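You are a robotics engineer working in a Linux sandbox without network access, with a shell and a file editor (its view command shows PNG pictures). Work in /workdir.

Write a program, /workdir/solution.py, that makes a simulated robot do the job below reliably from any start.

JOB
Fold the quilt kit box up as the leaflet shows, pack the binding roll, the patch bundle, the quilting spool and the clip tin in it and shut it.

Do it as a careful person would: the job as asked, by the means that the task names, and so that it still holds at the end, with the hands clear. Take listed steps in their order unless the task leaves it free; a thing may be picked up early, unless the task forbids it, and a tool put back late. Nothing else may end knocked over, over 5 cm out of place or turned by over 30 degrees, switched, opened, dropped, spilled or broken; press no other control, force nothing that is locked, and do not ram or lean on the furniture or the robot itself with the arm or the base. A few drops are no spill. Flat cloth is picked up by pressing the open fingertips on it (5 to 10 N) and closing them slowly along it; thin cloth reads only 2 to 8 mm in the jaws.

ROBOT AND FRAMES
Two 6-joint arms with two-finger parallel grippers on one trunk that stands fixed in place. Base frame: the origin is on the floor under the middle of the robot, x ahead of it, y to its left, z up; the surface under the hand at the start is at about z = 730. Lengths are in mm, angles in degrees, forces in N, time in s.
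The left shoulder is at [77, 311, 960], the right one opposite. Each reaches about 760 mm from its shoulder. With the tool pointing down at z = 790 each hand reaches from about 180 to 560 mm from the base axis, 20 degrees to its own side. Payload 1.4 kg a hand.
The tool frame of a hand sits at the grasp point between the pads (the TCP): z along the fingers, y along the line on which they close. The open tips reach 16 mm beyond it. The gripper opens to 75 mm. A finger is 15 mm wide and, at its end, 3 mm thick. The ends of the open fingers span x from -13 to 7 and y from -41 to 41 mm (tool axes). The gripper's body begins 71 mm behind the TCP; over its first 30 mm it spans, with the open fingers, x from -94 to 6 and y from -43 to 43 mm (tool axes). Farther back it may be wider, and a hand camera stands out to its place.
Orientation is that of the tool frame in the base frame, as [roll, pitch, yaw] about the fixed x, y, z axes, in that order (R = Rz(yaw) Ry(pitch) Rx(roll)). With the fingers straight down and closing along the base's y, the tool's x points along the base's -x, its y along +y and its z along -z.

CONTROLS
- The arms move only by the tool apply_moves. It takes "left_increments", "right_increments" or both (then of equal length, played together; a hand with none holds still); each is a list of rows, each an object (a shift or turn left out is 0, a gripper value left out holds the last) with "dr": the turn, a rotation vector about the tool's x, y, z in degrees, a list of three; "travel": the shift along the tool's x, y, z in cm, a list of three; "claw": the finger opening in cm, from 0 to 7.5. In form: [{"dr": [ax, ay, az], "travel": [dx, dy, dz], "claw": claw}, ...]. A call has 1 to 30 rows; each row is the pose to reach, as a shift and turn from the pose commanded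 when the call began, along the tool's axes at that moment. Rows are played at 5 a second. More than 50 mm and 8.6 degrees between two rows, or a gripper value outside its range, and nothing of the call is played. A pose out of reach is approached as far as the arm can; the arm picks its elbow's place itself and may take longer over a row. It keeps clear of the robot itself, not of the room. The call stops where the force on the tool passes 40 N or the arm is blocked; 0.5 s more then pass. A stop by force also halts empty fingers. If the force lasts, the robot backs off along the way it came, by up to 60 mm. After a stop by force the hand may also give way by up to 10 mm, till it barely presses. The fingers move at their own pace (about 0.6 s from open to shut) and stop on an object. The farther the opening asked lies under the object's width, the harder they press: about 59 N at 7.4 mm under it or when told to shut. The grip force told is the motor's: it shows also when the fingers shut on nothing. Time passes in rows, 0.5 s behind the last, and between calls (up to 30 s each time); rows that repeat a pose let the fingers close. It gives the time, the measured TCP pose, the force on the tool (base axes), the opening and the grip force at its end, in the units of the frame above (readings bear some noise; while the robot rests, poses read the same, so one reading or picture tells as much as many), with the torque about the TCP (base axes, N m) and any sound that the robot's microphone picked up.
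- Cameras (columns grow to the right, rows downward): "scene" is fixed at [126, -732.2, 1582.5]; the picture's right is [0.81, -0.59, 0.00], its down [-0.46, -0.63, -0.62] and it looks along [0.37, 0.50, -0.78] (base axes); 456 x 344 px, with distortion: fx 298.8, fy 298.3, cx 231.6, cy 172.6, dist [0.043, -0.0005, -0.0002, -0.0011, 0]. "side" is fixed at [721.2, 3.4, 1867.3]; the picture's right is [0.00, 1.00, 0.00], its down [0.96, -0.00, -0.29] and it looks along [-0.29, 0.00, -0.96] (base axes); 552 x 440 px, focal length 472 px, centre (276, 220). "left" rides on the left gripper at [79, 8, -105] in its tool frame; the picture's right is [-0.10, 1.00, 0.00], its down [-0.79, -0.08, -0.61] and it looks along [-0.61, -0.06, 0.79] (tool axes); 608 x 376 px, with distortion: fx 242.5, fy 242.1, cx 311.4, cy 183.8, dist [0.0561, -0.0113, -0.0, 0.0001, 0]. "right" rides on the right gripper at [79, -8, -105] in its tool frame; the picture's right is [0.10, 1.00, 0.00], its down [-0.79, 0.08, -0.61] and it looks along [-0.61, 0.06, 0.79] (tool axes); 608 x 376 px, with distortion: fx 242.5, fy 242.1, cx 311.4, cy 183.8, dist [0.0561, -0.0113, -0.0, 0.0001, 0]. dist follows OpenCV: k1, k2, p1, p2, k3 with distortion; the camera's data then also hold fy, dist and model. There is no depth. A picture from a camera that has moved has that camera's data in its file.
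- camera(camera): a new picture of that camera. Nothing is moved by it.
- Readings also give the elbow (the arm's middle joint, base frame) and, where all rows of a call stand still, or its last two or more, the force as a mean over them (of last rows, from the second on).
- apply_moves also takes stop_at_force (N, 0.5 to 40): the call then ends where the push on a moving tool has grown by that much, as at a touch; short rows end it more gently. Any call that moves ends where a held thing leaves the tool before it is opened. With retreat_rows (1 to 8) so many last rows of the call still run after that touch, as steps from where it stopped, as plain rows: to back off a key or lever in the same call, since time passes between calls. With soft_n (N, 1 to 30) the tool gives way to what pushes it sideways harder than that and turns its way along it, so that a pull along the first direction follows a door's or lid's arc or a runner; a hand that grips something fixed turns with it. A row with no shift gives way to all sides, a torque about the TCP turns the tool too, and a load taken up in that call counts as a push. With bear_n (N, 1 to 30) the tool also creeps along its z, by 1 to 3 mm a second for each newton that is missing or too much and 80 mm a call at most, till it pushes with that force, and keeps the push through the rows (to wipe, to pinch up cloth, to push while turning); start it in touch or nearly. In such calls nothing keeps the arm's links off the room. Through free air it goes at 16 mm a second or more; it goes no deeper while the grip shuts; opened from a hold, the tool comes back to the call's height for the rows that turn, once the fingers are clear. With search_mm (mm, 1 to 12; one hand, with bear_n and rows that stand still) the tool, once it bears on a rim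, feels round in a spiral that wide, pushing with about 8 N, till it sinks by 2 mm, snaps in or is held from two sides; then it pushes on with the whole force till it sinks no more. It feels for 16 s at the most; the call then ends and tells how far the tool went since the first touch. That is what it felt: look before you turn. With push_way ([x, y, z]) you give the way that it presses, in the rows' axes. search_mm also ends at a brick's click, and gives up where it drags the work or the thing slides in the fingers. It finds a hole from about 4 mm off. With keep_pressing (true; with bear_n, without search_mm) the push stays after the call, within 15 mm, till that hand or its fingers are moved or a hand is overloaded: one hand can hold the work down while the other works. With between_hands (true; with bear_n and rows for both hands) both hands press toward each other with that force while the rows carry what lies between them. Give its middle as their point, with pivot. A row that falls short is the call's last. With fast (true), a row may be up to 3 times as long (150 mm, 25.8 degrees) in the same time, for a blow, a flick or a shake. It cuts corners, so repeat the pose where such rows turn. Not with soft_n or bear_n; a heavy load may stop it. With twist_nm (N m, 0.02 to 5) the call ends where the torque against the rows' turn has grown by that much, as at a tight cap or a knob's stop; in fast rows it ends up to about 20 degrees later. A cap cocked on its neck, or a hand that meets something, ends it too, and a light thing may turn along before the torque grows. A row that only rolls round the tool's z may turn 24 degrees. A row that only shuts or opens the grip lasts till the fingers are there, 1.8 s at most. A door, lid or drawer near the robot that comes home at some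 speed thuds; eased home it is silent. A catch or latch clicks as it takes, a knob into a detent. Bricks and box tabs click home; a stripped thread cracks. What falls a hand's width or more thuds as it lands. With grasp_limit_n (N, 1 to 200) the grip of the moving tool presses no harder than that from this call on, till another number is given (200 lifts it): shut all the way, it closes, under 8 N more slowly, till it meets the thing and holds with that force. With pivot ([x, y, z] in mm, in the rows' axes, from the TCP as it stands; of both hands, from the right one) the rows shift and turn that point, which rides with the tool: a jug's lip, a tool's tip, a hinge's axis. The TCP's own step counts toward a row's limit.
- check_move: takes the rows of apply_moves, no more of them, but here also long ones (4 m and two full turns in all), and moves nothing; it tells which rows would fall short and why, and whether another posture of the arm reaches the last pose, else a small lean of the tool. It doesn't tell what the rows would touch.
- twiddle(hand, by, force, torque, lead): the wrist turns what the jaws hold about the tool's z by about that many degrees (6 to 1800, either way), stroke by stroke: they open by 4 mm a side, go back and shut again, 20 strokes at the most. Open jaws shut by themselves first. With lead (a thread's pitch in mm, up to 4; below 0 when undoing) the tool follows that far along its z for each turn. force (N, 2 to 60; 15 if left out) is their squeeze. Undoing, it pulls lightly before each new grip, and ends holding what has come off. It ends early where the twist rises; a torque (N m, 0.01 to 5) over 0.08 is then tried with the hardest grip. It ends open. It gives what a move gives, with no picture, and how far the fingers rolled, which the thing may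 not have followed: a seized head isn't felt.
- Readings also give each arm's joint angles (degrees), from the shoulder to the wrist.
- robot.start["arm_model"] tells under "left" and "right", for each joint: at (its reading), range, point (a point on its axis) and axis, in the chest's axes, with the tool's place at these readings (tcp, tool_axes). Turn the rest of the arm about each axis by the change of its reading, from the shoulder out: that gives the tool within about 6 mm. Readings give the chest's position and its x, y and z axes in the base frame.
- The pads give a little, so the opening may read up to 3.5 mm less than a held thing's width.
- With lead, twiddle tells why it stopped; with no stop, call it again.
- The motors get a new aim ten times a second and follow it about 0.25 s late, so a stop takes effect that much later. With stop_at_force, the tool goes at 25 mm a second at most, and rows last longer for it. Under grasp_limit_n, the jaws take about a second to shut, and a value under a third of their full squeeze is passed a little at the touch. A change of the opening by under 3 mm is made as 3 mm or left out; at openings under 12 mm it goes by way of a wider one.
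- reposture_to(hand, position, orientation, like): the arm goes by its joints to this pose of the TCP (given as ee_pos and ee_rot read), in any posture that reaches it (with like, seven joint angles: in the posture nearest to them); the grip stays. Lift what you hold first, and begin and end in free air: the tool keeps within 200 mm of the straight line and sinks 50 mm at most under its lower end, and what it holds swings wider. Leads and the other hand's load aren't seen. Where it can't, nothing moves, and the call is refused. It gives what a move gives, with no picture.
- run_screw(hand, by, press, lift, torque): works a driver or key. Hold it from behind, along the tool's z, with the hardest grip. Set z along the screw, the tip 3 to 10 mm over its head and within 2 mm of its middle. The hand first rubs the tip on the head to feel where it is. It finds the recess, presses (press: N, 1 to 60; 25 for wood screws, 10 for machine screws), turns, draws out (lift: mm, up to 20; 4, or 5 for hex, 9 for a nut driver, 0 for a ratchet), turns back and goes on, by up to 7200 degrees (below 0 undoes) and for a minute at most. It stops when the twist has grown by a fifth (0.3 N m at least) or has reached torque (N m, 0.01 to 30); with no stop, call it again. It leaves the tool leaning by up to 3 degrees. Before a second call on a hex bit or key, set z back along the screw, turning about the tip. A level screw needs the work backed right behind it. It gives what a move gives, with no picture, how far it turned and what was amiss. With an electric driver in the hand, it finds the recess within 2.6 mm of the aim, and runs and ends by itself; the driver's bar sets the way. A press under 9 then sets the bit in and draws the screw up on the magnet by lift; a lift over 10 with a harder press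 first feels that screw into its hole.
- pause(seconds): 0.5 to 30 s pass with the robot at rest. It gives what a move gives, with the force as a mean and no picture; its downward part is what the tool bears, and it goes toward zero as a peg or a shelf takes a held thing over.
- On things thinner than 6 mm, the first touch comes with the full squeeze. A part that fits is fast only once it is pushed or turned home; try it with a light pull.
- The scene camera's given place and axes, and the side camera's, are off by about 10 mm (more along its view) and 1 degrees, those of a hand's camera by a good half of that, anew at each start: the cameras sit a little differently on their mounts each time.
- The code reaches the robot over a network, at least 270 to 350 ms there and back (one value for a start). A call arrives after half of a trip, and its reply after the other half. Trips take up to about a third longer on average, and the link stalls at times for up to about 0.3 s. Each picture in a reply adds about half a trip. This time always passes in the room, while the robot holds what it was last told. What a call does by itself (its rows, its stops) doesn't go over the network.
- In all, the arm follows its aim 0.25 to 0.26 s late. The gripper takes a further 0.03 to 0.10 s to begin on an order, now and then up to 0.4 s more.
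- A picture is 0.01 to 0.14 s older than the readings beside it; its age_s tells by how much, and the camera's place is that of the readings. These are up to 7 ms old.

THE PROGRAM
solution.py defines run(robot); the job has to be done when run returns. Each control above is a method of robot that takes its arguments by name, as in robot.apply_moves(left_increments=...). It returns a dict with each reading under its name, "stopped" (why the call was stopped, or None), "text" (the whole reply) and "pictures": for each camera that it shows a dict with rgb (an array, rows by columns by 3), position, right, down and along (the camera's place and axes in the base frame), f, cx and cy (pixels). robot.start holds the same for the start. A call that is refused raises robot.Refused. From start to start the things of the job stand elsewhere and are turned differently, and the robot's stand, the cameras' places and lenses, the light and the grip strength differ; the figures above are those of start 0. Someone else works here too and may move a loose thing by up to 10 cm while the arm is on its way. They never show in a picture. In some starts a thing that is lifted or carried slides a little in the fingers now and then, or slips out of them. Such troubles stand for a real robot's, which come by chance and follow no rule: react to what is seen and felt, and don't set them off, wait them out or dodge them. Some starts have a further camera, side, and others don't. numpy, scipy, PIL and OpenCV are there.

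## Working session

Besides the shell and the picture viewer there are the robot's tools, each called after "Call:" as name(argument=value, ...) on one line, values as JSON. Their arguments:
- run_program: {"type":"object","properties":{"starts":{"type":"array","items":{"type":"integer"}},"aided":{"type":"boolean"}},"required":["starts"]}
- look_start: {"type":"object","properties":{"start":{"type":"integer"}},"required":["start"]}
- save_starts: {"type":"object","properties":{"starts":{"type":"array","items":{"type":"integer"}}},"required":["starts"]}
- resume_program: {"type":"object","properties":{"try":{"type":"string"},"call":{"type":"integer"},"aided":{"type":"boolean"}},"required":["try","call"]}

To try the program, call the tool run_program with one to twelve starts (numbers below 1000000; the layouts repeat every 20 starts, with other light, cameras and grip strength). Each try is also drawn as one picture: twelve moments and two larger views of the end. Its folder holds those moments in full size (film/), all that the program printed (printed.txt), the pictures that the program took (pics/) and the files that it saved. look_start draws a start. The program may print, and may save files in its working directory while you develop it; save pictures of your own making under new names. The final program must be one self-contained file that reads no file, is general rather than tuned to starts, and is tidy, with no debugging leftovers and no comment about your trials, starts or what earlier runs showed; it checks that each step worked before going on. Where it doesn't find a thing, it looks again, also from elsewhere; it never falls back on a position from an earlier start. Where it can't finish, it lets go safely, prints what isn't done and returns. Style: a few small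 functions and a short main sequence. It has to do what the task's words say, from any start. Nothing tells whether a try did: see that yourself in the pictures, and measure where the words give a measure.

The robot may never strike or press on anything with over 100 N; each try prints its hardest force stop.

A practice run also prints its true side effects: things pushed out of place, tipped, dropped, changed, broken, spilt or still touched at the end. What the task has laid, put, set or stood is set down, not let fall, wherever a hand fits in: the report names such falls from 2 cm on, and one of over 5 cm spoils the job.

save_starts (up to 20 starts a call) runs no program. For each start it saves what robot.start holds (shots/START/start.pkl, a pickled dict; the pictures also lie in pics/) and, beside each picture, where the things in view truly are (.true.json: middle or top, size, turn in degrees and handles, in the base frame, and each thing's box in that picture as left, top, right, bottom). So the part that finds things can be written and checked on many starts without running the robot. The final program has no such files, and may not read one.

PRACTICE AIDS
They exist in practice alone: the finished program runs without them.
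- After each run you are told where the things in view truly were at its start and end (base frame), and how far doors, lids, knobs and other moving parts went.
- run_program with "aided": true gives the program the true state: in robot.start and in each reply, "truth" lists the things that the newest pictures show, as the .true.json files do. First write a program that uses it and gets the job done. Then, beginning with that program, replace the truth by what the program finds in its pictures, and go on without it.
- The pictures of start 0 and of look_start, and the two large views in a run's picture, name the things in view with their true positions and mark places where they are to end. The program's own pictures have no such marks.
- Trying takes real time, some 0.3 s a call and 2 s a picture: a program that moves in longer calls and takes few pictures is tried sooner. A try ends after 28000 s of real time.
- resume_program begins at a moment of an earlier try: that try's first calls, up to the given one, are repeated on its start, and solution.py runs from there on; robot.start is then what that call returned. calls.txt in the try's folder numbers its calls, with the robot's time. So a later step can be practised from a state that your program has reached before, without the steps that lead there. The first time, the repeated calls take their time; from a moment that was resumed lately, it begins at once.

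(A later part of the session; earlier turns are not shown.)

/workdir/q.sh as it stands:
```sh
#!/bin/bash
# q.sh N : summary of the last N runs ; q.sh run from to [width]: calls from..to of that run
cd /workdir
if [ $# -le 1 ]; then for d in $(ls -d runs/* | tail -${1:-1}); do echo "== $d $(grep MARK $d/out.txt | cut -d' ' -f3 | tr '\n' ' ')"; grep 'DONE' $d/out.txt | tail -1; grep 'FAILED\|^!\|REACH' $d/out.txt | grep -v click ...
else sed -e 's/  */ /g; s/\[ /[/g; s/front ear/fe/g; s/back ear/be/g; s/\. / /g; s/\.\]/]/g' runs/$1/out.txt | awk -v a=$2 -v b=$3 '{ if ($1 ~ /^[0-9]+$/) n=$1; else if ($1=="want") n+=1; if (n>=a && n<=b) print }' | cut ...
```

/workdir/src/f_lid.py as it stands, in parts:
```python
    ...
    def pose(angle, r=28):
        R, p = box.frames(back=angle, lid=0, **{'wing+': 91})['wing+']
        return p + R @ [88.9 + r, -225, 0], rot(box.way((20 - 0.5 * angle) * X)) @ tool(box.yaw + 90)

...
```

Call:
run_program(starts=[0,1,2,4,5,11], aided=true)

```text
start 0: the program ran to its end; ended at 605 s after 296 calls; force stops 0; side effects: kit box is still touched; kit box front is still touched; kit box inner is still touched; picture: runs/111_start0/film.png
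truly, at the start (base frame, mm): quilt kit box middle [444.0, -227.0, 731.0], turned 164.0 degrees; binding roll middle [417.0, 138.0, 753.0], turned -14.0 degrees; quilt kit box inside top [444.0, -229.0, 733.0], turned 164.0 degrees; patch bundle middle [510.0, 242.0, 749.0], turned -10.0 degrees; quilting spool middle [493.0, 146.0, 755.0], turned -14.0 degrees; clip tin middle [436.0, 238.0, 747.0], turned -17.0 degrees; quilt kit box right front ear middle [361.0, -88.0, 731.0], turned to -0.0 degrees (shut 90.0, open 0.0); quilt kit box right side middle [330.0, -194.0, 731.0], turned to 0.0 degrees (shut 90.0, open 0.0); quilt kit box front wall middle [475.0, -122.0, 731.0], turned to -0.0 degrees (shut 90.0, open 0.0); quilt kit box wall top middle [483.0, -95.0, 731.0], turned to -0.0 degrees (shut 90.0, open 0.0); quilt kit box inner wall middle [491.0, -68.0, 731.0], turned to -0.0 degrees (shut 90.0, open 0.0); quilt kit box right back ear middle [300.0, -298.0, 731.0], turned to 0.0 degrees (shut 90.0, open 0.0); quilt kit box back wall middle [413.0, -332.0, 731.0], turned to -0.0 degrees (shut 90.0, open 0.0); quilt kit box left front ear middle [589.0, -155.0, 731.0], turned to -0.0 degrees (shut 90.0, open 0.0); quilt kit box left side middle [558.0, -261.0, 731.0], turned to 0.0 degrees (shut 90.0, open 0.0); quilt kit box left back ear middle [527.0, -365.0, 731.0], turned to 0.0 degrees (shut 90.0, open 0.0)
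truly, at the end (base frame, mm): quilt kit box middle [427.0, -186.0, 738.0], turned -106.0 degrees; binding roll middle [417.0, 138.0, 753.0], turned -14.0 degrees; quilt kit box inside top [428.0, -186.0, 739.0], turned -106.0 degrees; patch bundle middle [510.0, 242.0, 749.0], turned -10.0 degrees; quilting spool middle [493.0, 146.0, 755.0], turned -14.0 degrees; clip tin middle [436.0, 238.0, 747.0], turned -17.0 degrees; quilt kit box front wall middle [345.0, -165.0, 763.0], turned to 90.5 degrees (shut 90.0, open 0.0); quilt kit box inner wall middle [351.0, -167.0, 766.0], turned to 120.7 degrees (shut 90.0, open 0.0); quilt kit box wall top middle [348.0, -167.0, 789.0], turned to 58.7 degrees (shut 90.0, open 0.0); quilt kit box left front ear middle [365.0, -104.0, 766.0], turned to 90.0 degrees (shut 90.0, open 0.0); quilt kit box right front ear middle [331.0, -227.0, 758.0], turned to 90.0 degrees (shut 90.0, open 0.0); quilt kit box left side middle [451.0, -98.0, 769.0], turned to 91.0 degrees (shut 90.0, open 0.0); quilt kit box right side middle [401.0, -277.0, 757.0], turned to 91.0 degrees (shut 90.0, open 0.0); quilt kit box left back ear middle [532.0, -147.0, 767.0], turned to 68.3 degrees (shut 90.0, open 0.0); quilt kit box right back ear middle [493.0, -274.0, 758.0], turned to 74.9 degrees (shut 90.0, open 0.0); quilt kit box back wall middle [532.0, -215.0, 739.0], turned to 3.8 degrees (shut 90.0, open 0.0)
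truly, parts that move: quilt kit box right front ear turns from 90 (shut) to 0 (open) degrees: -0 at the start, -37.6 to 166.4 on the way, 90 at the end; quilt kit box right side turns from 90 (shut) to 0 (open) degrees: 0 at the start, 0 to 150.3 on the way, 91 at the end; quilt kit box front wall turns from 90 (shut) to 0 (open) degrees: -0 at the start, -0.2 to 90.7 on the way, 90.5 at the end; quilt kit box wall top turns from 90 (shut) to 0 (open) degrees: -0 at the start, -0.1 to 63.4 on the way, 58.7 at the end; quilt kit box inner wall turns from 90 (shut) to 0 (open) degrees: -0 at the start, -0 to 141.4 on the way, 120.7 at the end; quilt kit box right back ear turns from 90 (shut) to 0 (open) degrees: 0 at the start, -38.1 to 146.7 on the way, 74.9 at the end; quilt kit box back wall turns from 90 (shut) to 0 (open) degrees: -0 at the start, -2.5 to 3.8 on the way, 3.8 at the end; quilt kit box left front ear turns from 90 (shut) to 0 (open) degrees: -0 at the start, -43 to 172 on the way, 90 at the end
FAILED the box gives way under the finger

start 1: the program ran to its end; ended at 1376 s after 676 calls; force stops 0; side effects: none; picture: runs/111_start1/film.png
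truly, at the start (base frame, mm): quilt kit box middle [365.0, -74.0, 731.0], turned -171.0 degrees; binding roll middle [280.0, 193.0, 753.0], turned -12.0 degrees; quilt kit box inside top [365.0, -75.0, 733.0], turned -171.0 degrees; patch bundle middle [368.0, 301.0, 749.0], turned -8.0 degrees; quilting spool middle [356.0, 205.0, 755.0], turned -12.0 degrees; clip tin middle [295.0, 294.0, 747.0], turned -15.0 degrees; parts board middle [324.0, 247.0, 734.0], turned -12.0 degrees; quilt kit box right side middle [248.0, -93.0, 731.0], turned to 0.0 degrees (shut 90.0, open 0.0); quilt kit box right front ear middle [230.0, 15.0, 731.0], turned to -0.0 degrees (shut 90.0, open 0.0); quilt kit box front wall middle [347.0, 34.0, 731.0], turned to -0.0 degrees (shut 90.0, open 0.0); quilt kit box wall top middle [342.0, 62.0, 731.0], turned to -0.0 degrees (shut 90.0, open 0.0); quilt kit box inner wall middle [338.0, 90.0, 731.0], turned to -0.0 degrees (shut 90.0, open 0.0); quilt kit box right back ear middle [266.0, -200.0, 731.0], turned to 0.0 degrees (shut 90.0, open 0.0); quilt kit box back wall middle [383.0, -181.0, 731.0], turned to -0.0 degrees (shut 90.0, open 0.0); quilt kit box left side middle [482.0, -54.0, 731.0], turned to 0.0 degrees (shut 90.0, open 0.0); quilt kit box left front ear middle [464.0, 54.0, 731.0], turned to -0.0 degrees (shut 90.0, open 0.0)
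truly, at the end (base frame, mm): quilt kit box middle [360.0, -115.0, 731.0], turned -180.0 degrees; binding roll middle [400.0, -88.0, 748.0], turned -49.0 degrees; quilt kit box inside top [360.0, -117.0, 733.0], turned -180.0 degrees; patch bundle middle [399.0, -145.0, 744.0], turned -89.0 degrees; quilting spool middle [323.0, -86.0, 750.0], turned -35.0 degrees; clip tin middle [326.0, -143.0, 742.0], turned -180.0 degrees; quilt kit box right lid wing middle [271.0, -118.0, 768.0], turned to 89.7 degrees (shut 90.0, open 0.0); quilt kit box lid middle [360.0, -123.0, 787.0], turned to 88.6 degrees (shut 90.0, open 0.0); quilt kit box right side middle [267.0, -115.0, 757.0], turned to 90.2 degrees (shut 90.0, open 0.0); quilt kit box right back ear middle [295.0, -196.0, 756.0], turned to 89.4 degrees (shut 90.0, open 0.0); quilt kit box wall top middle [360.0, -34.0, 782.0], turned to 83.1 degrees (shut 90.0, open 0.0); quilt kit box back wall middle [360.0, -201.0, 757.0], turned to 87.2 degrees (shut 90.0, open 0.0); quilt kit box lid flap middle [360.0, -43.0, 772.0], turned to 90.0 degrees (shut 90.0, open 0.0); parts board middle [327.0, 249.0, 734.0], turned -12.0 degrees; quilt kit box inner wall middle [360.0, -38.0, 758.0], turned to 96.0 degrees (shut 90.0, open 0.0); quilt kit box front wall middle [360.0, -31.0, 757.0], turned to 89.5 degrees (shut 90.0, open 0.0)
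truly, parts that move: quilt kit box right side turns from 90 (shut) to 0 (open) degrees: 0 at the start, 0 to 144 on the way, 90.2 at the end; quilt kit box right front ear turns from 90 (shut) to 0 (open) degrees: -0 at the start, -18 to 167.6 on the way, 89.6 at the end; quilt kit box front wall turns from 90 (shut) to 0 (open) degrees: -0 at the start, -0.2 to 90.6 on the way, 89.5 at the end; quilt kit box wall top turns from 90 (shut) to 0 (open) degrees: -0 at the start, -0.2 to 90 on the way, 83.1 at the end; quilt kit box inner wall turns from 90 (shut) to 0 (open) degrees: -0 at the start, -0 to 134.9 on the way, 96 at the end; quilt kit box right back ear turns from 90 (shut) to 0 (open) degrees: 0 at the start, -18.3 to 171.7 on the way, 89.4 at the end; quilt kit box back wall turns from 90 (shut) to 0 (open) degrees: -0 at the start, -0.3 to 90.5 on the way, 87.2 at the end; quilt kit box left side turns from 90 (shut) to 0 (open) degrees: 0 at the start, 0 to 151.6 on the way, 91.5 at the end

start 2: the program ran to its end; ended at 380 s after 171 calls; force stops 0; side effects: none; picture: runs/111_start2/film.png
truly, at the start (base frame, mm): quilt kit box middle [454.0, -306.0, 731.0], turned -174.0 degrees; binding roll middle [410.0, 123.0, 753.0], turned -115.0 degrees; quilt kit box inside top [454.0, -308.0, 733.0], turned -174.0 degrees; patch bundle middle [496.0, 13.0, 749.0], turned -111.0 degrees; quilting spool middle [404.0, 46.0, 755.0], turned -115.0 degrees; clip tin middle [505.0, 86.0, 747.0], turned -118.0 degrees; quilt kit box right side middle [336.0, -319.0, 731.0], turned to 0.0 degrees (shut 90.0, open 0.0); quilt kit box right front ear middle [324.0, -210.0, 731.0], turned to -0.0 degrees (shut 90.0, open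 0.0); quilt kit box front wall middle [442.0, -198.0, 731.0], turned to -0.0 degrees (shut 90.0, open 0.0); quilt kit box wall top middle [439.0, -169.0, 731.0], turned to -0.0 degrees (shut 90.0, open 0.0); quilt kit box inner wall middle [436.0, -142.0, 731.0], turned to -0.0 degrees (shut 90.0, open 0.0); quilt kit box right back ear middle [347.0, -427.0, 731.0], turned to 0.0 degrees (shut 90.0, open 0.0); quilt kit box back wall middle [465.0, -415.0, 731.0], turned to -0.0 degrees (shut 90.0, open 0.0); quilt kit box left side middle [572.0, -294.0, 731.0], turned to 0.0 degrees (shut 90.0, open 0.0); quilt kit box left front ear middle [560.0, -184.0, 731.0], turned to -0.0 degrees (shut 90.0, open 0.0); quilt kit box left back ear middle [583.0, -402.0, 731.0], turned to 0.0 degrees (shut 90.0, open 0.0)
truly, at the end (base frame, mm): quilt kit box middle [374.0, -230.0, 732.0], turned 180.0 degrees; binding roll middle [410.0, 123.0, 753.0], turned -115.0 degrees; quilt kit box inside top [374.0, -231.0, 733.0], turned 180.0 degrees; patch bundle middle [496.0, 13.0, 749.0], turned -111.0 degrees; quilting spool middle [404.0, 46.0, 755.0], turned -115.0 degrees; clip tin middle [505.0, 86.0, 747.0], turned -118.0 degrees; quilt kit box right side middle [280.0, -229.0, 757.0], turned to 88.0 degrees (shut 90.0, open 0.0); quilt kit box right front ear middle [271.0, -121.0, 756.0], turned to -17.5 degrees (shut 90.0, open 0.0); quilt kit box lid middle [374.0, -443.0, 731.0], turned to 0.0 degrees (shut 90.0, open 0.0); quilt kit box right lid wing middle [266.0, -446.0, 732.0], turned to 0.1 degrees (shut 90.0, open 0.0); quilt kit box back wall middle [374.0, -339.0, 732.0], turned to 0.0 degrees (shut 90.0, open 0.0); quilt kit box right back ear middle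 [271.0, -337.0, 756.0], turned to -17.9 degrees (shut 90.0, open 0.0); quilt kit box lid flap middle [374.0, -542.0, 731.0], turned to 0.0 degrees (shut 90.0, open 0.0); quilt kit box left lid wing middle [482.0, -446.0, 732.0], turned to 0.5 degrees (shut 90.0, open 0.0); quilt kit box left back ear middle [479.0, -336.0, 756.0], turned to -23.8 degrees (shut 90.0, open 0.0); quilt kit box front wall middle [375.0, -120.0, 732.0], turned to -0.1 degrees (shut 90.0, open 0.0)
truly, parts that move: quilt kit box right side turns from 90 (shut) to 0 (open) degrees: 0 at the start, 0 to 149.7 on the way, 88 at the end; quilt kit box right front ear turns from 90 (shut) to 0 (open) degrees: -0 at the start, -34.7 to -0 on the way, -17.5 at the end; quilt kit box front wall turns from 90 (shut) to 0 (open) degrees: -0 at the start, -0.1 to 0.1 on the way, -0.1 at the end; quilt kit box wall top turns from 90 (shut) to 0 (open) degrees: -0 at the start, -0 to 10.7 on the way, 0 at the end; quilt kit box inner wall turns from 90 (shut) to 0 (open) degrees: -0 at the start, -0 to 73.1 on the way, 34.8 at the end; quilt kit box right back ear turns from 90 (shut) to 0 (open) degrees: 0 at the start, -35.2 to 0 on the way, -17.9 at the end; quilt kit box back wall turns from 90 (shut) to 0 (open) degrees: -0 at the start, -0 to 0.5 on the way, 0 at the end; quilt kit box left side turns from 90 (shut) to 0 (open) degrees: 0 at the start, 0 to 152.1 on the way, 89.4 at the end
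FAILED the box gives way under the finger

start 4: the program ran to its end; ended at 1366 s after 686 calls; force stops 1, the hardest at 40 N; side effects: none; picture: runs/111_start4/film.png
truly, at the start (base frame, mm): quilt kit box middle [360.0, -199.0, 731.0], turned 173.0 degrees; binding roll middle [342.0, 88.0, 753.0], turned 45.0 degrees; quilt kit box inside top [360.0, -200.0, 733.0], turned 173.0 degrees; patch bundle middle [300.0, 221.0, 749.0], turned 49.0 degrees; quilting spool middle [374.0, 158.0, 755.0], turned 45.0 degrees; clip tin middle [266.0, 157.0, 747.0], turned 42.0 degrees; parts board middle [321.0, 155.0, 734.0], turned 45.0 degrees; quilt kit box right side middle [242.0, -184.0, 731.0], turned to 0.0 degrees (shut 90.0, open 0.0); quilt kit box right front ear middle [256.0, -75.0, 731.0], turned to -0.0 degrees (shut 90.0, open 0.0); quilt kit box front wall middle [373.0, -90.0, 731.0], turned to -0.0 degrees (shut 90.0, open 0.0); quilt kit box wall top middle [377.0, -62.0, 731.0], turned to -0.0 degrees (shut 90.0, open 0.0); quilt kit box inner wall middle [380.0, -34.0, 731.0], turned to -0.0 degrees (shut 90.0, open 0.0); quilt kit box right back ear middle [230.0, -292.0, 731.0], turned to 0.0 degrees (shut 90.0, open 0.0); quilt kit box back wall middle [347.0, -307.0, 731.0], turned to -0.0 degrees (shut 90.0, open 0.0); quilt kit box left side middle [478.0, -213.0, 731.0], turned to 0.0 degrees (shut 90.0, open 0.0); quilt kit box left front ear middle [491.0, -104.0, 731.0], turned to -0.0 degrees (shut 90.0, open 0.0)
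truly, at the end (base frame, mm): quilt kit box middle [365.0, -110.0, 731.0], turned 179.0 degrees; binding roll middle [402.0, -84.0, 748.0], turned -6.0 degrees; quilt kit box inside top [365.0, -111.0, 733.0], turned 179.0 degrees; patch bundle middle [300.0, 222.0, 749.0], turned 49.0 degrees; quilting spool middle [327.0, -80.0, 750.0], turned 12.0 degrees; clip tin middle [266.0, 157.0, 747.0], turned 42.0 degrees; quilt kit box lid flap middle [360.0, -371.0, 858.0], turned to 65.6 degrees (shut 90.0, open 0.0); quilt kit box wall top middle [367.0, -29.0, 782.0], turned to 82.9 degrees (shut 90.0, open 0.0); quilt kit box right lid wing middle [273.0, -296.0, 816.0], turned to 89.7 degrees (shut 90.0, open 0.0); quilt kit box right front ear middle [302.0, -28.0, 757.0], turned to 89.6 degrees (shut 90.0, open 0.0); quilt kit box front wall middle [367.0, -25.0, 757.0], turned to 89.5 degrees (shut 90.0, open 0.0); quilt kit box inner wall middle [367.0, -33.0, 758.0], turned to 96.3 degrees (shut 90.0, open 0.0); quilt kit box lid middle [362.0, -305.0, 797.0], turned to -0.5 degrees (shut 90.0, open 0.0); quilt kit box left front ear middle [431.0, -30.0, 756.0], turned to 89.6 degrees (shut 90.0, open 0.0); quilt kit box right side middle [272.0, -108.0, 757.0], turned to 89.3 degrees (shut 90.0, open 0.0); parts board middle [321.0, 155.0, 734.0], turned 45.0 degrees
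truly, parts that move: quilt kit box right side turns from 90 (shut) to 0 (open) degrees: 0 at the start, 0 to 137.2 on the way, 89.3 at the end; quilt kit box right front ear turns from 90 (shut) to 0 (open) degrees: -0 at the start, -3.9 to 167.1 on the way, 89.6 at the end; quilt kit box front wall turns from 90 (shut) to 0 (open) degrees: -0 at the start, -0.7 to 90.6 on the way, 89.5 at the end; quilt kit box wall top turns from 90 (shut) to 0 (open) degrees: -0 at the start, -2.4 to 89.5 on the way, 82.9 at the end; quilt kit box inner wall turns from 90 (shut) to 0 (open) degrees: -0 at the start, -0 to 130.9 on the way, 96.3 at the end; quilt kit box right back ear turns from 90 (shut) to 0 (open) degrees: 0 at the start, -4.1 to 172 on the way, 93 at the end; quilt kit box back wall turns from 90 (shut) to 0 (open) degrees: -0 at the start, -0.3 to 31 on the way, 31 at the end; quilt kit box left side turns from 90 (shut) to 0 (open) degrees: 0 at the start, 0 to 151.8 on the way, 90.1 at the end
FAILED not in the box: bundle, tin

start 5: the program ran to its end; ended at 592 s after 307 calls; force stops 3, the hardest at 185 N; side effects: kit box front is still touched; picture: runs/111_start5/film.png
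truly, at the start (base frame, mm): quilt kit box middle [393.0, -274.0, 731.0], turned 164.0 degrees; binding roll middle [449.0, 57.0, 753.0], turned 119.0 degrees; quilt kit box inside top [392.0, -276.0, 733.0], turned 164.0 degrees; patch bundle middle [310.0, 54.0, 749.0], turned 123.0 degrees; quilting spool middle [391.0, 108.0, 755.0], turned 119.0 degrees; clip tin middle [362.0, 3.0, 747.0], turned 116.0 degrees; quilt kit box right side middle [279.0, -242.0, 731.0], turned to 0.0 degrees (shut 90.0, open 0.0); quilt kit box right front ear middle [308.0, -137.0, 731.0], turned to -0.0 degrees (shut 90.0, open 0.0); quilt kit box right back ear middle [250.0, -347.0, 731.0], turned to 0.0 degrees (shut 90.0, open 0.0); quilt kit box front wall middle [422.0, -169.0, 731.0], turned to -0.0 degrees (shut 90.0, open 0.0); quilt kit box back wall middle [363.0, -380.0, 731.0], turned to -0.0 degrees (shut 90.0, open 0.0); quilt kit box wall top middle [430.0, -142.0, 731.0], turned to -0.0 degrees (shut 90.0, open 0.0); quilt kit box inner wall middle [437.0, -115.0, 731.0], turned to -0.0 degrees (shut 90.0, open 0.0); quilt kit box left side middle [507.0, -306.0, 731.0], turned to 0.0 degrees (shut 90.0, open 0.0); quilt kit box right lid wing middle [230.0, -454.0, 731.0], turned to 0.0 degrees (shut 90.0, open 0.0); quilt kit box left front ear middle [537.0, -200.0, 731.0], turned to -0.0 degrees (shut 90.0, open 0.0)
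truly, at the end (base frame, mm): quilt kit box middle [390.0, -280.0, 732.0], turned 178.0 degrees; binding roll middle [449.0, 57.0, 753.0], turned 119.0 degrees; quilt kit box inside top [390.0, -282.0, 733.0], turned 178.0 degrees; patch bundle middle [310.0, 54.0, 749.0], turned 123.0 degrees; quilting spool middle [391.0, 108.0, 755.0], turned 119.0 degrees; clip tin middle [362.0, 3.0, 747.0], turned 116.0 degrees; quilt kit box right front ear middle [329.0, -196.0, 757.0], turned to 87.5 degrees (shut 90.0, open 0.0); quilt kit box front wall middle [395.0, -172.0, 736.0], turned to 9.5 degrees (shut 90.0, open 0.0); quilt kit box wall top middle [396.0, -144.0, 741.0], turned to 9.1 degrees (shut 90.0, open 0.0); quilt kit box inner wall middle [396.0, -134.0, 766.0], turned to 54.9 degrees (shut 90.0, open 0.0); quilt kit box right side middle [297.0, -277.0, 757.0], turned to 89.1 degrees (shut 90.0, open 0.0); quilt kit box left front ear middle [457.0, -201.0, 756.0], turned to 88.4 degrees (shut 90.0, open 0.0); quilt kit box left side middle [484.0, -284.0, 757.0], turned to 90.5 degrees (shut 90.0, open 0.0); quilt kit box right back ear middle [320.0, -367.0, 757.0], turned to 71.7 degrees (shut 90.0, open 0.0); parts board middle [379.0, 56.0, 734.0], turned 119.0 degrees; quilt kit box back wall middle [386.0, -390.0, 732.0], turned to -0.0 degrees (shut 90.0, open 0.0)
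truly, parts that move: quilt kit box right side turns from 90 (shut) to 0 (open) degrees: 0 at the start, 0 to 149.5 on the way, 89.1 at the end; quilt kit box right front ear turns from 90 (shut) to 0 (open) degrees: -0 at the start, -33.9 to 171 on the way, 87.5 at the end; quilt kit box right back ear turns from 90 (shut) to 0 (open) degrees: 0 at the start, -34.4 to 142.2 on the way, 71.7 at the end; quilt kit box front wall turns from 90 (shut) to 0 (open) degrees: -0 at the start, -0.4 to 74.6 on the way, 9.5 at the end; quilt kit box back wall turns from 90 (shut) to 0 (open) degrees: -0 at the start, -0.7 to 0.4 on the way, -0 at the end; quilt kit box wall top turns from 90 (shut) to 0 (open) degrees: -0 at the start, -0.2 to 12.8 on the way, 9.1 at the end; quilt kit box inner wall turns from 90 (shut) to 0 (open) degrees: -0 at the start, -0 to 110.8 on the way, 54.9 at the end; quilt kit box left side turns from 90 (shut) to 0 (open) degrees: 0 at the start, 0 to 151.7 on the way, 90.5 at the end
FAILED the box gives way under the finger

start 11: the program ran to its end; ended at 553 s after 285 calls; force stops 0; side effects: none; picture: runs/111_start11/film.png
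truly, at the start (base frame, mm): quilt kit box middle [354.0, -296.0, 731.0], turned -174.0 degrees; binding roll middle [389.0, 32.0, 753.0], turned 100.0 degrees; quilt kit box inside top [354.0, -298.0, 733.0], turned -174.0 degrees; patch bundle middle [256.0, 74.0, 749.0], turned 104.0 degrees; quilting spool middle [350.0, 99.0, 755.0], turned 100.0 degrees; clip tin middle [290.0, 9.0, 747.0], turned 97.0 degrees; parts board middle [323.0, 53.0, 734.0], turned 100.0 degrees; quilt kit box front wall middle [342.0, -187.0, 731.0], turned to -0.0 degrees (shut 90.0, open 0.0); quilt kit box wall top middle [340.0, -159.0, 731.0], turned to -0.0 degrees (shut 90.0, open 0.0); quilt kit box inner wall middle [337.0, -131.0, 731.0], turned to -0.0 degrees (shut 90.0, open 0.0); quilt kit box right front ear middle [224.0, -198.0, 731.0], turned to -0.0 degrees (shut 90.0, open 0.0); quilt kit box left front ear middle [460.0, -174.0, 731.0], turned to -0.0 degrees (shut 90.0, open 0.0); quilt kit box right side middle [235.0, -308.0, 731.0], turned to 0.0 degrees (shut 90.0, open 0.0); quilt kit box left side middle [472.0, -284.0, 731.0], turned to 0.0 degrees (shut 90.0, open 0.0); quilt kit box back wall middle [365.0, -405.0, 731.0], turned to -0.0 degrees (shut 90.0, open 0.0); quilt kit box right back ear middle [247.0, -416.0, 731.0], turned to 0.0 degrees (shut 90.0, open 0.0)
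truly, at the end (base frame, mm): quilt kit box middle [371.0, -343.0, 732.0], turned -179.0 degrees; binding roll middle [389.0, 32.0, 753.0], turned 100.0 degrees; quilt kit box inside top [371.0, -344.0, 733.0], turned -179.0 degrees; patch bundle middle [256.0, 74.0, 749.0], turned 104.0 degrees; quilting spool middle [350.0, 99.0, 755.0], turned 100.0 degrees; clip tin middle [290.0, 9.0, 747.0], turned 97.0 degrees; quilt kit box wall top middle [368.0, -217.0, 766.0], turned to 1.5 degrees (shut 90.0, open 0.0); quilt kit box front wall middle [369.0, -239.0, 747.0], turned to 39.4 degrees (shut 90.0, open 0.0); quilt kit box inner wall middle [368.0, -222.0, 791.0], turned to 67.2 degrees (shut 90.0, open 0.0); quilt kit box right front ear middle [301.0, -261.0, 760.0], turned to 85.0 degrees (shut 90.0, open 0.0); quilt kit box left front ear middle [433.0, -259.0, 756.0], turned to 86.9 degrees (shut 90.0, open 0.0); quilt kit box right side middle [274.0, -345.0, 756.0], turned to 82.2 degrees (shut 90.0, open 0.0); quilt kit box left side middle [464.0, -341.0, 757.0], turned to 90.5 degrees (shut 90.0, open 0.0); parts board middle [323.0, 53.0, 734.0], turned 100.0 degrees; quilt kit box right back ear middle [302.0, -433.0, 760.0], turned to 73.1 degrees (shut 90.0, open 0.0); quilt kit box left back ear middle [440.0, -432.0, 756.0], turned to 69.8 degrees (shut 90.0, open 0.0)
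truly, parts that move: quilt kit box front wall turns from 90 (shut) to 0 (open) degrees: -0 at the start, -0.1 to 75.2 on the way, 39.4 at the end; quilt kit box wall top turns from 90 (shut) to 0 (open) degrees: -0 at the start, -0.3 to 12.2 on the way, 1.5 at the end; quilt kit box inner wall turns from 90 (shut) to 0 (open) degrees: -0 at the start, -0 to 113.7 on the way, 67.2 at the end; quilt kit box right front ear turns from 90 (shut) to 0 (open) degrees: -0 at the start, -4.2 to 166.4 on the way, 85 at the end; quilt kit box left front ear turns from 90 (shut) to 0 (open) degrees: -0 at the start, -41 to 159.9 on the way, 86.9 at the end; quilt kit box right side turns from 90 (shut) to 0 (open) degrees: 0 at the start, 0 to 137.4 on the way, 82.2 at the end; quilt kit box left side turns from 90 (shut) to 0 (open) degrees: 0 at the start, 0 to 151.2 on the way, 90.5 at the end; quilt kit box back wall turns from 90 (shut) to 0 (open) degrees: -0 at the start, -2.2 to 1.6 on the way, -2.1 at the end
FAILED the box gives way under the finger
```

```bash
cd /workdir; cp -r src /tmp/src_111; ./q.sh 6; cat > r.sh <<'E'
#!/bin/bash
# r.sh run from to [width]: like q.sh but without forces / opening
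./q.sh $1 $2 $3 400 | sed -e 's/ w 0.0 g [0-9]*//; s/\.[0-9]\([] ]\)/\1/g; s/; the commanded pose.*//' | cut -c1-${4:-140}
E
chmod +x r.sh; ./r.sh 111_start0 256 300
```

```text
== runs/111_start0 127 197 233 268 
DONE fold_front_ears inner=36 side-=83 fear-=86 bear-=75 side+=92 fear+=90 bear+=69
! 70 right ["right hand out of reach, approached as far as the arm can: row 1 (row 1: the arm can't take that pose from this posture; short by 0.0 mm and 3.0 degre"]
! refused it found no way there; nothing moved
FAILED the box gives way under the finger
== runs/111_start1 142 209 247 281 313 463 533 627 676 
DONE shut_lid front=90 top=83 inner=96 back=87 lid=89 tuck=90 side-=90 fear-=90 bear-=89 wing-=90 side+=92 fear+=90 bear+=90 wing+=90
! 134 right ['the right forearm leant on something, up to 6 N']
! 284 right ['stopped in row 1 (right hand): the held thing left the tool; the commanded pose is now the measured one']
! 479 left ["left hand out of reach, approached as far as the arm can: row 2 (row 2: the arm would meet the robot's body; short by 8.0 mm and 1.0 degrees)"]
== runs/111_start11 115 183 222 258 
DONE fold_front_ears inner=33 side-=82 fear-=85 bear-=73 side+=86 fear+=83 bear+=70
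! 85 right ["right hand out of reach, approached as far as the arm can: row 8 (row 8: the arm would meet the robot's body; short by 8.0 mm and 2.0 degrees)"]
! 95 right ["right hand out of reach, approached as far as the arm can: row 8 (row 8: the arm would meet the robot's body; short by 8.0 mm and 2.0 degrees)"]
! 109 right ['the right forearm leant on something, up to 19 N']
! 111 right ['the right forearm leant on something, up to 18 N']
FAILED the box gives way under the finger
== runs/111_start2 126 
DONE fold_sides side-=88 fear-=-18 bear-=-18 side+=89 fear+=-24 bear+=-24
! 168 left ["left hand out of reach, approached as far as the arm can: row 5 (row 5: the arm would meet the robot's body; short by 9.0 mm and 1.0 degrees)"]
! 170 left ["left hand out of reach, approached as far as the arm can: row 2 (row 2: the arm would meet the robot's body; short by 23.0 mm and 1.0 degrees)"]
! 171 left ["left hand out of reach, approached as far as the arm can: row 2 (row 2: the arm would meet the robot's body; short by 5.0 mm and 0.0 degrees)"]
FAILED the box gives way under the finger
== runs/111_start4 137 205 244 279 312 480 549 
DONE fold_back front=90 top=83 inner=96 back=31 tuck=66 side-=89 fear-=90 bear-=93 wing-=90 side+=90 fear+=90 bear+=90 wing+=90
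! 676 left ["left hand out of reach, approached as far as the arm can: row 1 (row 1: the arm would meet the robot's body; short by 8.0 mm and 1.0 degrees)"]
! 680 left ["left hand out of reach, approached as far as the arm can: row 1 (row 1: the arm would meet the robot's body; short by 5.0 mm and 1.0 degrees)"]
! 681 left ["left hand out of reach, approached as far as the arm can: row 1 (row 1: the arm would meet the robot's body; short by 12.0 mm and 1.0 degrees)"]
! 683 left ["left hand out of reach, approached as far as the arm can: row 2 (row 2: the arm would meet the robot's body; short by 6.0 mm and 0.0 degrees)"]
FAILED not in the box: bundle, tin
== runs/111_start5 127 201 241 277 
DONE fold_front_ears inner=35 side-=84 fear-=88 bear-=72 side+=86 fear+=90 bear+=69
! 42 right ['stopped in row 2 (right hand): the force on the tool passed its limit at 40 N (the readings are from after the stop); the commanded pose is now the me']
! 277 left ['stopped in row 8 (right hand): the force on the tool passed its limit at 40 N (the readings are from after the stop); the commanded pose is now the me']
! 290 left ['stopped in row 12 (left hand): the force on the tool passed its limit at 185 N (the readings are from after the stop); the commanded pose is now the m']
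FAILED the box gives way under the finger
256 want 52 54 [0 1 -6] l [-61 51 54] F [-1 0 8] front=77 inner=104 side-=86 d [8 -2 0] 
257 want 54 46 [0 1 -6] l [-61 50 47] F [-0 -1 9] front=80 inner=114 side-=90 fe-=89 d [8 -2 0] 
258 want 54 46 [0 2 -6] l [-61 50 47] F [-1 -2 9] d [8 -2 0] 
264 over r [18 93 70 ] F [7 1 -1] w 43 g 0 inner=117 d [8 -2 0] 
265 want 93 54 [0 -0 -2 ] r [17 93 54] F [-2 -0 3] w 43 g 0 top=10 d [8 -1 0] 
266 want 92 42 [-0 0 -5] r [19 94 52] F [-1 0 8] w 43 g 0 front=82 d [8 -1 0] 
267 want 90 37 [-0 0 -8] r [19 93 50] F [-0 -1 12] w 40 g 6 top=7 inner=122 d [8 -1 0] 
268 left up l [-36 222 148] F [4 -5 -1] front=90 top=8 inner=134 d [6 -0 -0] 
MARK over 268
269 want 86 24 [-0 0 -5 ] r [19 87 10] F [-7 -3 4] w 33 g 2 top=6 inner=137 d [10 1 0] 
270 want 86 22 [-0 -0 -0] r [20 85 9] F [-8 -4 1] w 28 g 10 inner=141 back=-2 d [11 -1 -0] 2
271 want 86 22 [-0 0 1] r [15 84 15] F [-6 -3 1] w 23 g 26 top=20 inner=137 d [6 -2 -0] 6
272 want 86 22 [0 0 3] r [14 87 18] F [-5 -4 -1] w 18 g 39 top=32 inner=134 d [4 2 -0] 5
273 shut r [14 79 20] F [-4 -2 -1] w 11 g 18 top=50 inner=126 d [3 -0 -0] 5
! refused it found no way there; nothing moved
279 hold l [-55 64 47] F [-0 -1 22] top=59 inner=120 back=0 d [17 1 -0] 1
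280 press 18 r [29 82 4] F [5 2 7] w 8 g 22 d [17 1 -0] 
281 press 24 r [29 82 5] F [6 1 13] w 8 g 23 top=61 inner=119 d [17 1 -0] 
282 press 28 r [29 83 4] F [5 1 15] w 8 g 23 d [17 1 -0] 
283 press 31 r [29 83 5 ] F [7 2 18] w 8 g 23 top=63 inner=117 d [17 1 -0] 
284 press 31 r [29 83 4] F [5 2 18] w 8 g 23 d [17 1 -0] 
296 hold r [-18 71 12 ] F [1 0 7] w 8 g 28 top=59 inner=121 back=4 d [60 30 73] 4
FAILED the box gives way under the finger
```

View /workdir/runs/111_start1/film.png

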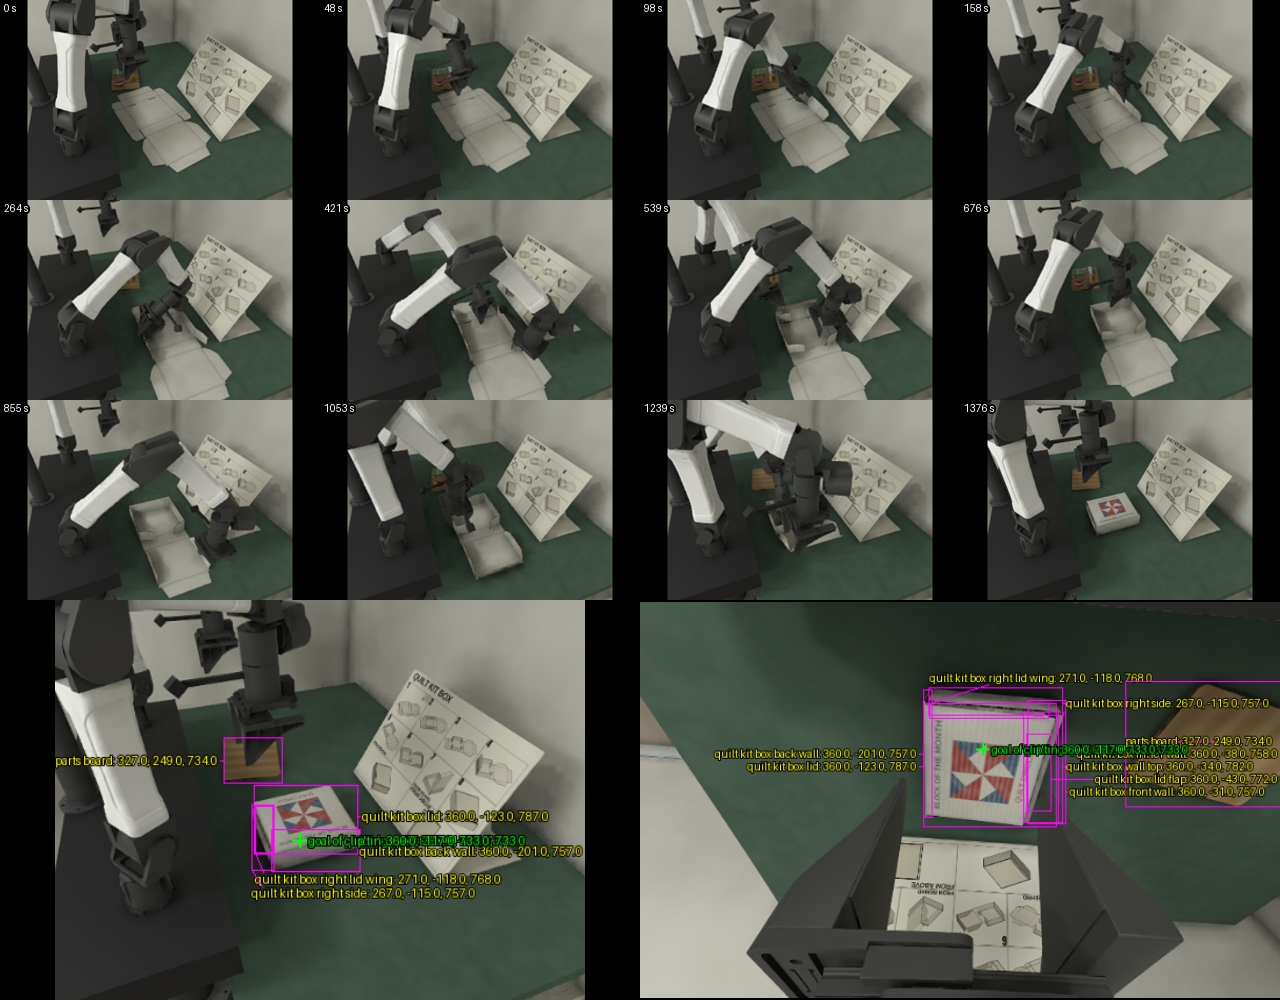

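```bash
cd /workdir && ./r.sh 111_start0 198 255 | grep 'look\|strad\|up \|start\|want' | sed -e 's/ F \[[^]]*\]//' | awk 'NR<7 || NR>12'; echo; ./r.sh 111_start5 246 292; ./r.sh 111_start1 652 680 | sed -e 's/ d \[[^]]*\]//'
```

```text
200 look r 84 0 [373 -217 0] moved [-1 -3 0] d [8 1 -0] inner=40(36) side-=90(85) be-=62(75) side+=93(89)
205 straddle r [-43 -45 5] w 54 g 0 d [7 1 -0] 
215 up l [-50 118 79] fe-=86 d [7 2 -0] 
222 straddle r [43 -46 5] w 55 g 6 side+=92 d [9 2 -0] 
232 up l [55 120 78] side+=92 fe+=90 d [9 1 -0] 
239 start l [-60 197 6] d [9 1 -0] 
247 want 126 60 [-1 -2 2] l [-64 129 55] front=26 top=9 inner=63 d [7 -2 0] 
248 want 113 68 [-1 -2 2 ] l [-62 107 71 ] front=43 inner=66 d [7 -2 0] 
249 want 100 75 [-0 -3 0] l [-62 94 81] front=53 inner=61 d [7 -2 0] 
250 want 84 80 [0 -3 -1] l [-62 81 83 ] front=63 d [7 -2 0] 
252 want 67 81 [0 -3 -1] l [-62 63 82] front=75 d [8 -2 0] 
253 want 61 80 [0 -3 -3] l [-62 56 80] front=80 d [8 -2 0] 
254 want 55 73 [0 -1 -4] l [-62 51 71] inner=74 d [8 -2 0] 
255 want 52 63 [0 0 -5] l [-62 53 58] front=75 top=12 inner=98 d [8 -2 0] 

247 start l [-59 196 5] F [-2 1 -4] d [4 1 -0] 
249 want 178 7 [0 -1 -1] l [-55 175 13 ] F [-3 5 5] d [4 0 -0] 
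250 want 171 9 [0 -5 -3 ] l [-56 176 11] F [-4 12 7] d [4 0 -0] 
251 want 166 16 [0 -7 -2] l [-56 174 13] F [-1 11 1] inner=40 d [4 0 -0] 
252 want 159 25 [-0 -4 -0] l [-55 148 32] F [0 6 -5] front=7 top=7 inner=61 d [4 0 -0] 
253 want 146 37 [-1 -2 1] l [-56 148 33] F [2 4 -6] front=9 inner=58 d [4 0 0] 
254 want 138 50 [-2 -2 2] l [-62 144 40] F [1 5 -6] front=14 d [3 -0 0] 
255 want 126 60 [-1 -3 1] l [-63 125 60] F [-0 5 -5] front=32 top=9 inner=62 d [3 -0 1 ] 
256 want 113 68 [-1 -2 -0] l [-60 101 81] F [-3 10 2] front=41 top=11 inner=69 d [3 -0 1 ] 
257 want 100 75 [-0 -2 -1] l [-60 93 81] F [-3 10 3] front=46 inner=71 d [3 -0 1 ] 
258 want 84 80 [-0 -2 -2] l [-60 82 82] F [-2 11 3] front=53 d [3 -0 1 ] 
260 want 67 81 [-0 -2 -2] l [-60 64 81] F [-2 9 3] front=66 d [3 -1 1 ] 
261 want 61 80 [-1 -2 -3] l [-59 59 79] F [-2 8 4] front=69 inner=74 d [3 -1 1 ] 
262 want 55 73 [-1 -1 -4] l [-60 59 62] F [0 7 4] front=63 inner=100 d [3 -1 1 ] 
263 want 52 63 [-2 0 -4] l [-60 56 57] F [-0 7 7] front=65 inner=106 side-=88 fe-=91 side+=88 d [3 -1 1 ] 
264 want 52 54 [-1 0 -6] l [-59 56 55] F [0 3 12] inner=109 side-=90 side+=90 d [3 -1 1 ] 
265 want 54 46 [-0 -1 -9] l [-59 53 55] F [-1 2 12] front=68 fe-=95 fe+=94 d [3 -1 1 ] 
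266 want 54 46 [-0 -1 -10 ] l [-58 48 52] F [-2 2 12] front=72 side-=92 fe-=99 side+=92 fe+=99 d [3 -1 1 ] 
273 over r [16 92 69 ] F [-8 1 1] w 44 g 0 front=74 d [3 -1 1 ] 
274 want 93 54 [-0 0 -3] r [18 92 58] F [3 -1 7] w 44 g 0 d [3 -1 1 ] 
275 want 92 42 [-0 1 -8] r [18 93 58] F [-1 -2 13] w 42 g 7 d [3 -0 1 ] 
276 want 90 37 [-0 2 -13] r [17 92 58] F [-1 -4 19] w 41 g 9 inner=111 d [3 -0 1 ] 
! 277 left ['stopped in row 8 (right hand): the force on the tool passed its limit at 40 N (the readings are from after the stop)
277 left up l [-58 78 112] F [-1 3 1] front=36 top=2 inner=77 side-=90 fe-=88 fe+=89 d [4 -27 1 ] 
MARK over 277
278 want 86 24 [-1 -0 -14] r [26 110 29] F [-9 -2 1] w 32 g 0 inner=66 d [4 -29 0] 
279 want 86 22 [-1 -2 -13] r [24 98 25] F [-8 -3 2] w 26 g 0 d [4 -35 0] 
280 want 86 22 [-1 -3 -14] r [22 93 28] F [-3 -1 3] w 20 g 2 front=38 d [2 -38 -0] 
281 want 86 22 [-2 -3 -15] r [22 90 33] F [-1 -1 6] w 14 g 18 front=43 top=8 inner=58 d [2 -38 -0] 
282 shut r [22 83 33] F [-1 -0 6] w 14 g 24 d [2 -38 -0] 
! 290 left ['stopped in row 12 (left hand): the force on the tool passed its limit at 185 N (the readings are from after the stop)
290 hold l [-58 74 32] F [-1 1 2] front=2 top=11 inner=82 d [0 -29 -8] 11
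291 press 18 r [40 110 32] F [1 0 4] w 2 g 20 d [8 -27 -5] 6
292 press 24 r [42 111 19] F [1 0 6] w 2 g 19 d [9 -27 -4] 1
656 back r [2 -96 3] F [0 -2 17] w 69 g 0 back=90 tuck=76 
657 tuck 27 78 [2 0 -1] [0 -2 -1] l [-2 75 101 ] F [-6 6 3] w 35 g 1 tuck=86 
658 tuck 27 93 [-1 5 -6] [0 -3 -2] l [1 64 101] F [-5 7 2] w 35 g 1 lid=59 tuck=105 
659 tuck 26 102 [-1 3 -5] [0 -3 -2] l [1 62 95] F [-5 7 3] w 35 g 1 lid=60 tuck=111 
660 tuck 25 102 [-1 3 -3] [0 -3 -2] l [1 63 91] F [1 2 4] w 35 g 1 lid=62 
661 tuck 21 102 [0 1 -0] [0 -2 -2] l [-0 67 78] F [1 -0 4] w 35 g 1 lid=68 
662 tuck 17 102 [0 -0 0] [0 -1 -2] l [-0 70 65] F [-1 1 4] w 35 g 1 lid=73 tuck=108 
663 tuck 12 100 [0 -1 -0] [0 -2 -2] l [-1 73 54] F [-0 0 5] w 35 g 0 lid=79 tuck=105 
664 clear l [-0 46 78] F [7 -6 -0] w 56 g 0 tuck=96 
665 press [-0 0 -2 ] l [-2 54 69 ] F [-2 -1 4] w 56 g 0 lid=84 tuck=95 
666 press [-0 0 -1] l [-3 54 57] F [1 -2 4] w 56 g 0 lid=89 tuck=91 
667 press [-0 0 -1] l [-2 54 55] F [-1 -0 4] w 56 g 0 
668 press [-0 0 -1] l [-2 54 54] F [-0 -0 5] w 56 g 0 
675 look r 187 0 [361 -114 -0 ] moved [-0 4 -0] top=89(83) inner=90(96) tuck=59(90) be-=82(89) wing-=93(90) be+=82(90) wing+=93(9
DONE shut_lid front=90 top=83 inner=96 back=87 lid=89 tuck=90 side-=90 fear-=90 bear-=89 wing-=90 side+=92 fear+=90 bear+=90 wing+=90
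MARK 8 676
```

```bash
cd /workdir && ./r.sh 111_start2 150 172 200; ./r.sh 111_start11 100 116; ./r.sh 111_start11 232 250 | cut -c1-110; ./r.sh 111_start4 549 640 150 | grep -v '^! ' | sed -e 's/ F \[[^]]*\]//; s/ d \[[^]]*\]//' | head -30; grep -c "robot's body" runs/111_start4/out.txt
```

```text
153 look r 39 0 [380 -225 0] moved [-0 -0 -0 ] d [-1 -0 -0] fe-=-22(-18) side+=93(89)
158 look l 164 2 [382 -225 -0] moved [2 -0 -0] d [-3 -0 0] inner=38(35) fe-=-21(-18) side+=93(89)
161 look l 90 1 [383 -228 -0] moved [0 -2 -0] d [-4 2 0] inner=38(35) fe-=-21(-18) side+=93(89)
164 look l 7 1 [384 -228 -0] moved [0 -0 0] d [-5 3 0] side+=93(89)
164 look l 30 1 [157 -262 -1 ] moved [-225 -34 -0] d [221 37 1] inner=38(35) fe-=-21(-18) side+=93(89)
167 look l 21 50 [153 -265 -1] moved [-4 -2 -0] d [225 39 1] inner=38(35) fe-=-21(-18) side+=93(89)
167 look l 43 33 [227 -285 41] moved [69 -22 42] d [151 59 -41] inner=38(35) fe-=-21(-18) side+=93(89)
slant 35
! 168 left ["left hand out of reach, approached as far as the arm can: row 5 (row 5: the arm would meet the robot's body; short by 9 mm and 1 degrees)"]
! 170 left ["left hand out of reach, approached as far as the arm can: row 2 (row 2: the arm would meet the robot's body; short by 23 mm and 1 degrees)"]
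! 171 left ["left hand out of reach, approached as far as the arm can: row 2 (row 2: the arm would meet the robot's body; short by 5 mm and 0 degrees)"]
171 hold l [33 61 85] F [1 -0 3] top=0 inner=35 d [221 37 1] 
FAILED the box gives way under the finger
103 look r 48 0 [382 -281 1 ] moved [-1 0 0] d [-1 1 0] side-=40(36) be+=-16(-22)
107 clamp 40 r [-91 -22 29] F [-6 1 4] w 3 g 8 side-=86 d [1 0 0] 
108 dragged r [-91 -23 1] F [-1 -0 -3] w 3 g 8 d [1 1 1] 
! 109 right ['the right forearm leant on something, up to 19 N']
109 bend 58 45 r [-123 -20 26] F [-8 0 14] w 2 g 56 front=2 back=2 side-=137 fe-=-3 be-=-3 d [-27 1 -0] 8
110 held r [-123 -20 26] F [-8 1 13] w 2 g 56 d [-27 1 -0] 8
! 111 right ['the right forearm leant on something, up to 18 N']
112 back r [-93 -21 1] F [6 -0 -3] w 2 g 56 side-=89 fe-=-1 be-=-1 d [-2 0 -0] 2
114 done r [-85 -19 80 ] F [-1 -2 -2] w 36 g 0 side-=82 d [-2 0 -0] 
DONE fold_sides side-=82 side+=89 fear+=-21 bear+=-22
MARK 1 115
232 want 166 16 [1 -9 -3] l [-60 180 7] F [-1 11 0] inner=31 d [1 -1 -0 ] 
233 want 159 25 [1 -7 -2] l [-58 149 33] F [-0 3 -3] front=5 top=9 inner=63 d [1 -2 -0 ] 
234 want 146 37 [1 -5 -1] l [-57 147 34] F [0 5 -5] front=8 inner=60 d [1 -2 -0 ] 
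235 want 138 50 [-0 -4 0] l [-57 146 38] F [1 5 -6] front=13 inner=58 d [1 -2 -0 ] 
236 want 126 60 [-0 -4 1] l [-62 126 55] F [-0 4 -4] front=27 inner=63 d [-0 -5 1] 
237 want 113 68 [-0 -3 0] l [-58 103 77] F [-2 9 2] front=42 top=11 d [-0 -5 1] 
238 want 100 75 [-0 -3 -0] l [-59 93 84] F [-3 11 2] front=51 inner=61 d [-0 -5 1] 
239 want 84 80 [-0 -3 -1] l [-59 79 86] F [-2 10 2] front=60 fe+=85 d [-0 -5 1] 
241 want 67 81 [-0 -3 -2] l [-59 63 85] F [-1 11 3] front=70 fe+=88 d [-0 -5 2] 
242 want 61 80 [-1 -2 -3] l [-58 54 82] F [-1 10 4] front=75 inner=63 d [-0 -5 2] 
243 want 55 73 [-1 -1 -5] l [-59 53 69 ] F [0 8 5] front=70 inner=86 d [-0 -5 2] 
244 want 52 63 [-1 -0 -6] l [-59 54 63 ] F [0 6 9] front=68 inner=96 fe-=87 d [-0 -5 2] 
245 want 52 54 [-1 1 -6] l [-59 51 54] F [1 1 9] front=70 inner=108 side-=89 side+=89 d [-0 -5 2] 
246 want 54 46 [-1 1 -8] l [-59 50 53] F [-1 1 10] d [-0 -5 2] 
247 want 54 46 [-1 0 -9] l [-59 49 53] F [-1 2 12] d [-0 -5 2] 
552 view s[-1,2,0] 0 r[-7,-17,0] 3 b[-3,-5,0] 1.5
555 view r[-7,-12,0] 2 b[-10,-58,0] 29.5
558 view s[-3,3,0] 2 b[-3,-5,0] 2 t[-6,-6,0] 2.9
561 view s[-5,-1,0] 0 r[-6,-2,0] 0 b[2,-22,0] 7 t[-4,-4,0] 0.9
564 down l [0 272 24] w 50 g 0 top=83 back=31 
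565 gripped l [4 271 25] w 31 g 15 
570 set l [-37 32 23] w 31 g 15 
575 view r[-6,-2,0] 0 t[14,-34,0] 9.9
578 view r[-7,-2,0] 0 b[18,-24,0] 8 t[-1,-9,0] 2.9
583 down l [-22 259 22] w 69 g 0 
584 gripped l [-19 258 23] w 47 g 14 
589 set l [37 28 21] w 47 g 14 
594 view b[-2,-3,0] 0 t[-3,-3,0] 0.9
596 down l [-87 306 64] w 74 g 0 
597 gripped l [-86 307 64] 
601 view b[-5,-4,0] 1 t[-6,-2,0] 3.9
603 down l [-123 286 70] w 64 g 0 
604 gripped l [-122 286 70] 
608 view s[-8,4,5] 2 r[2,-16,-3] 2.7
611 view r[-8,-60,-3] 7 b[-3,-6,0] 1.4
614 view r[-6,-26,-3] 4 b[-12,-57,0] 28.3
617 view b[-3,-7,0] 2 t[-5,-6,0] 2.7
620 view b[-2,-3,0] 0 t[-3,-4,0] 0.9
622 down l [-86 310 63] w 74 g 0 
623 gripped l [-85 310 63] 
627 view b[-5,-4,0] 1 t[-6,-2,0] 3.7
629 down l [-123 285 69] w 65 g 0 
630 gripped l [-123 285 69] 
634 view s[-8,4,5] 2 r[2,-16,-3] 2.8
637 view r[-6,-60,-3] 7 b[-3,-6,0] 1.2
24
```

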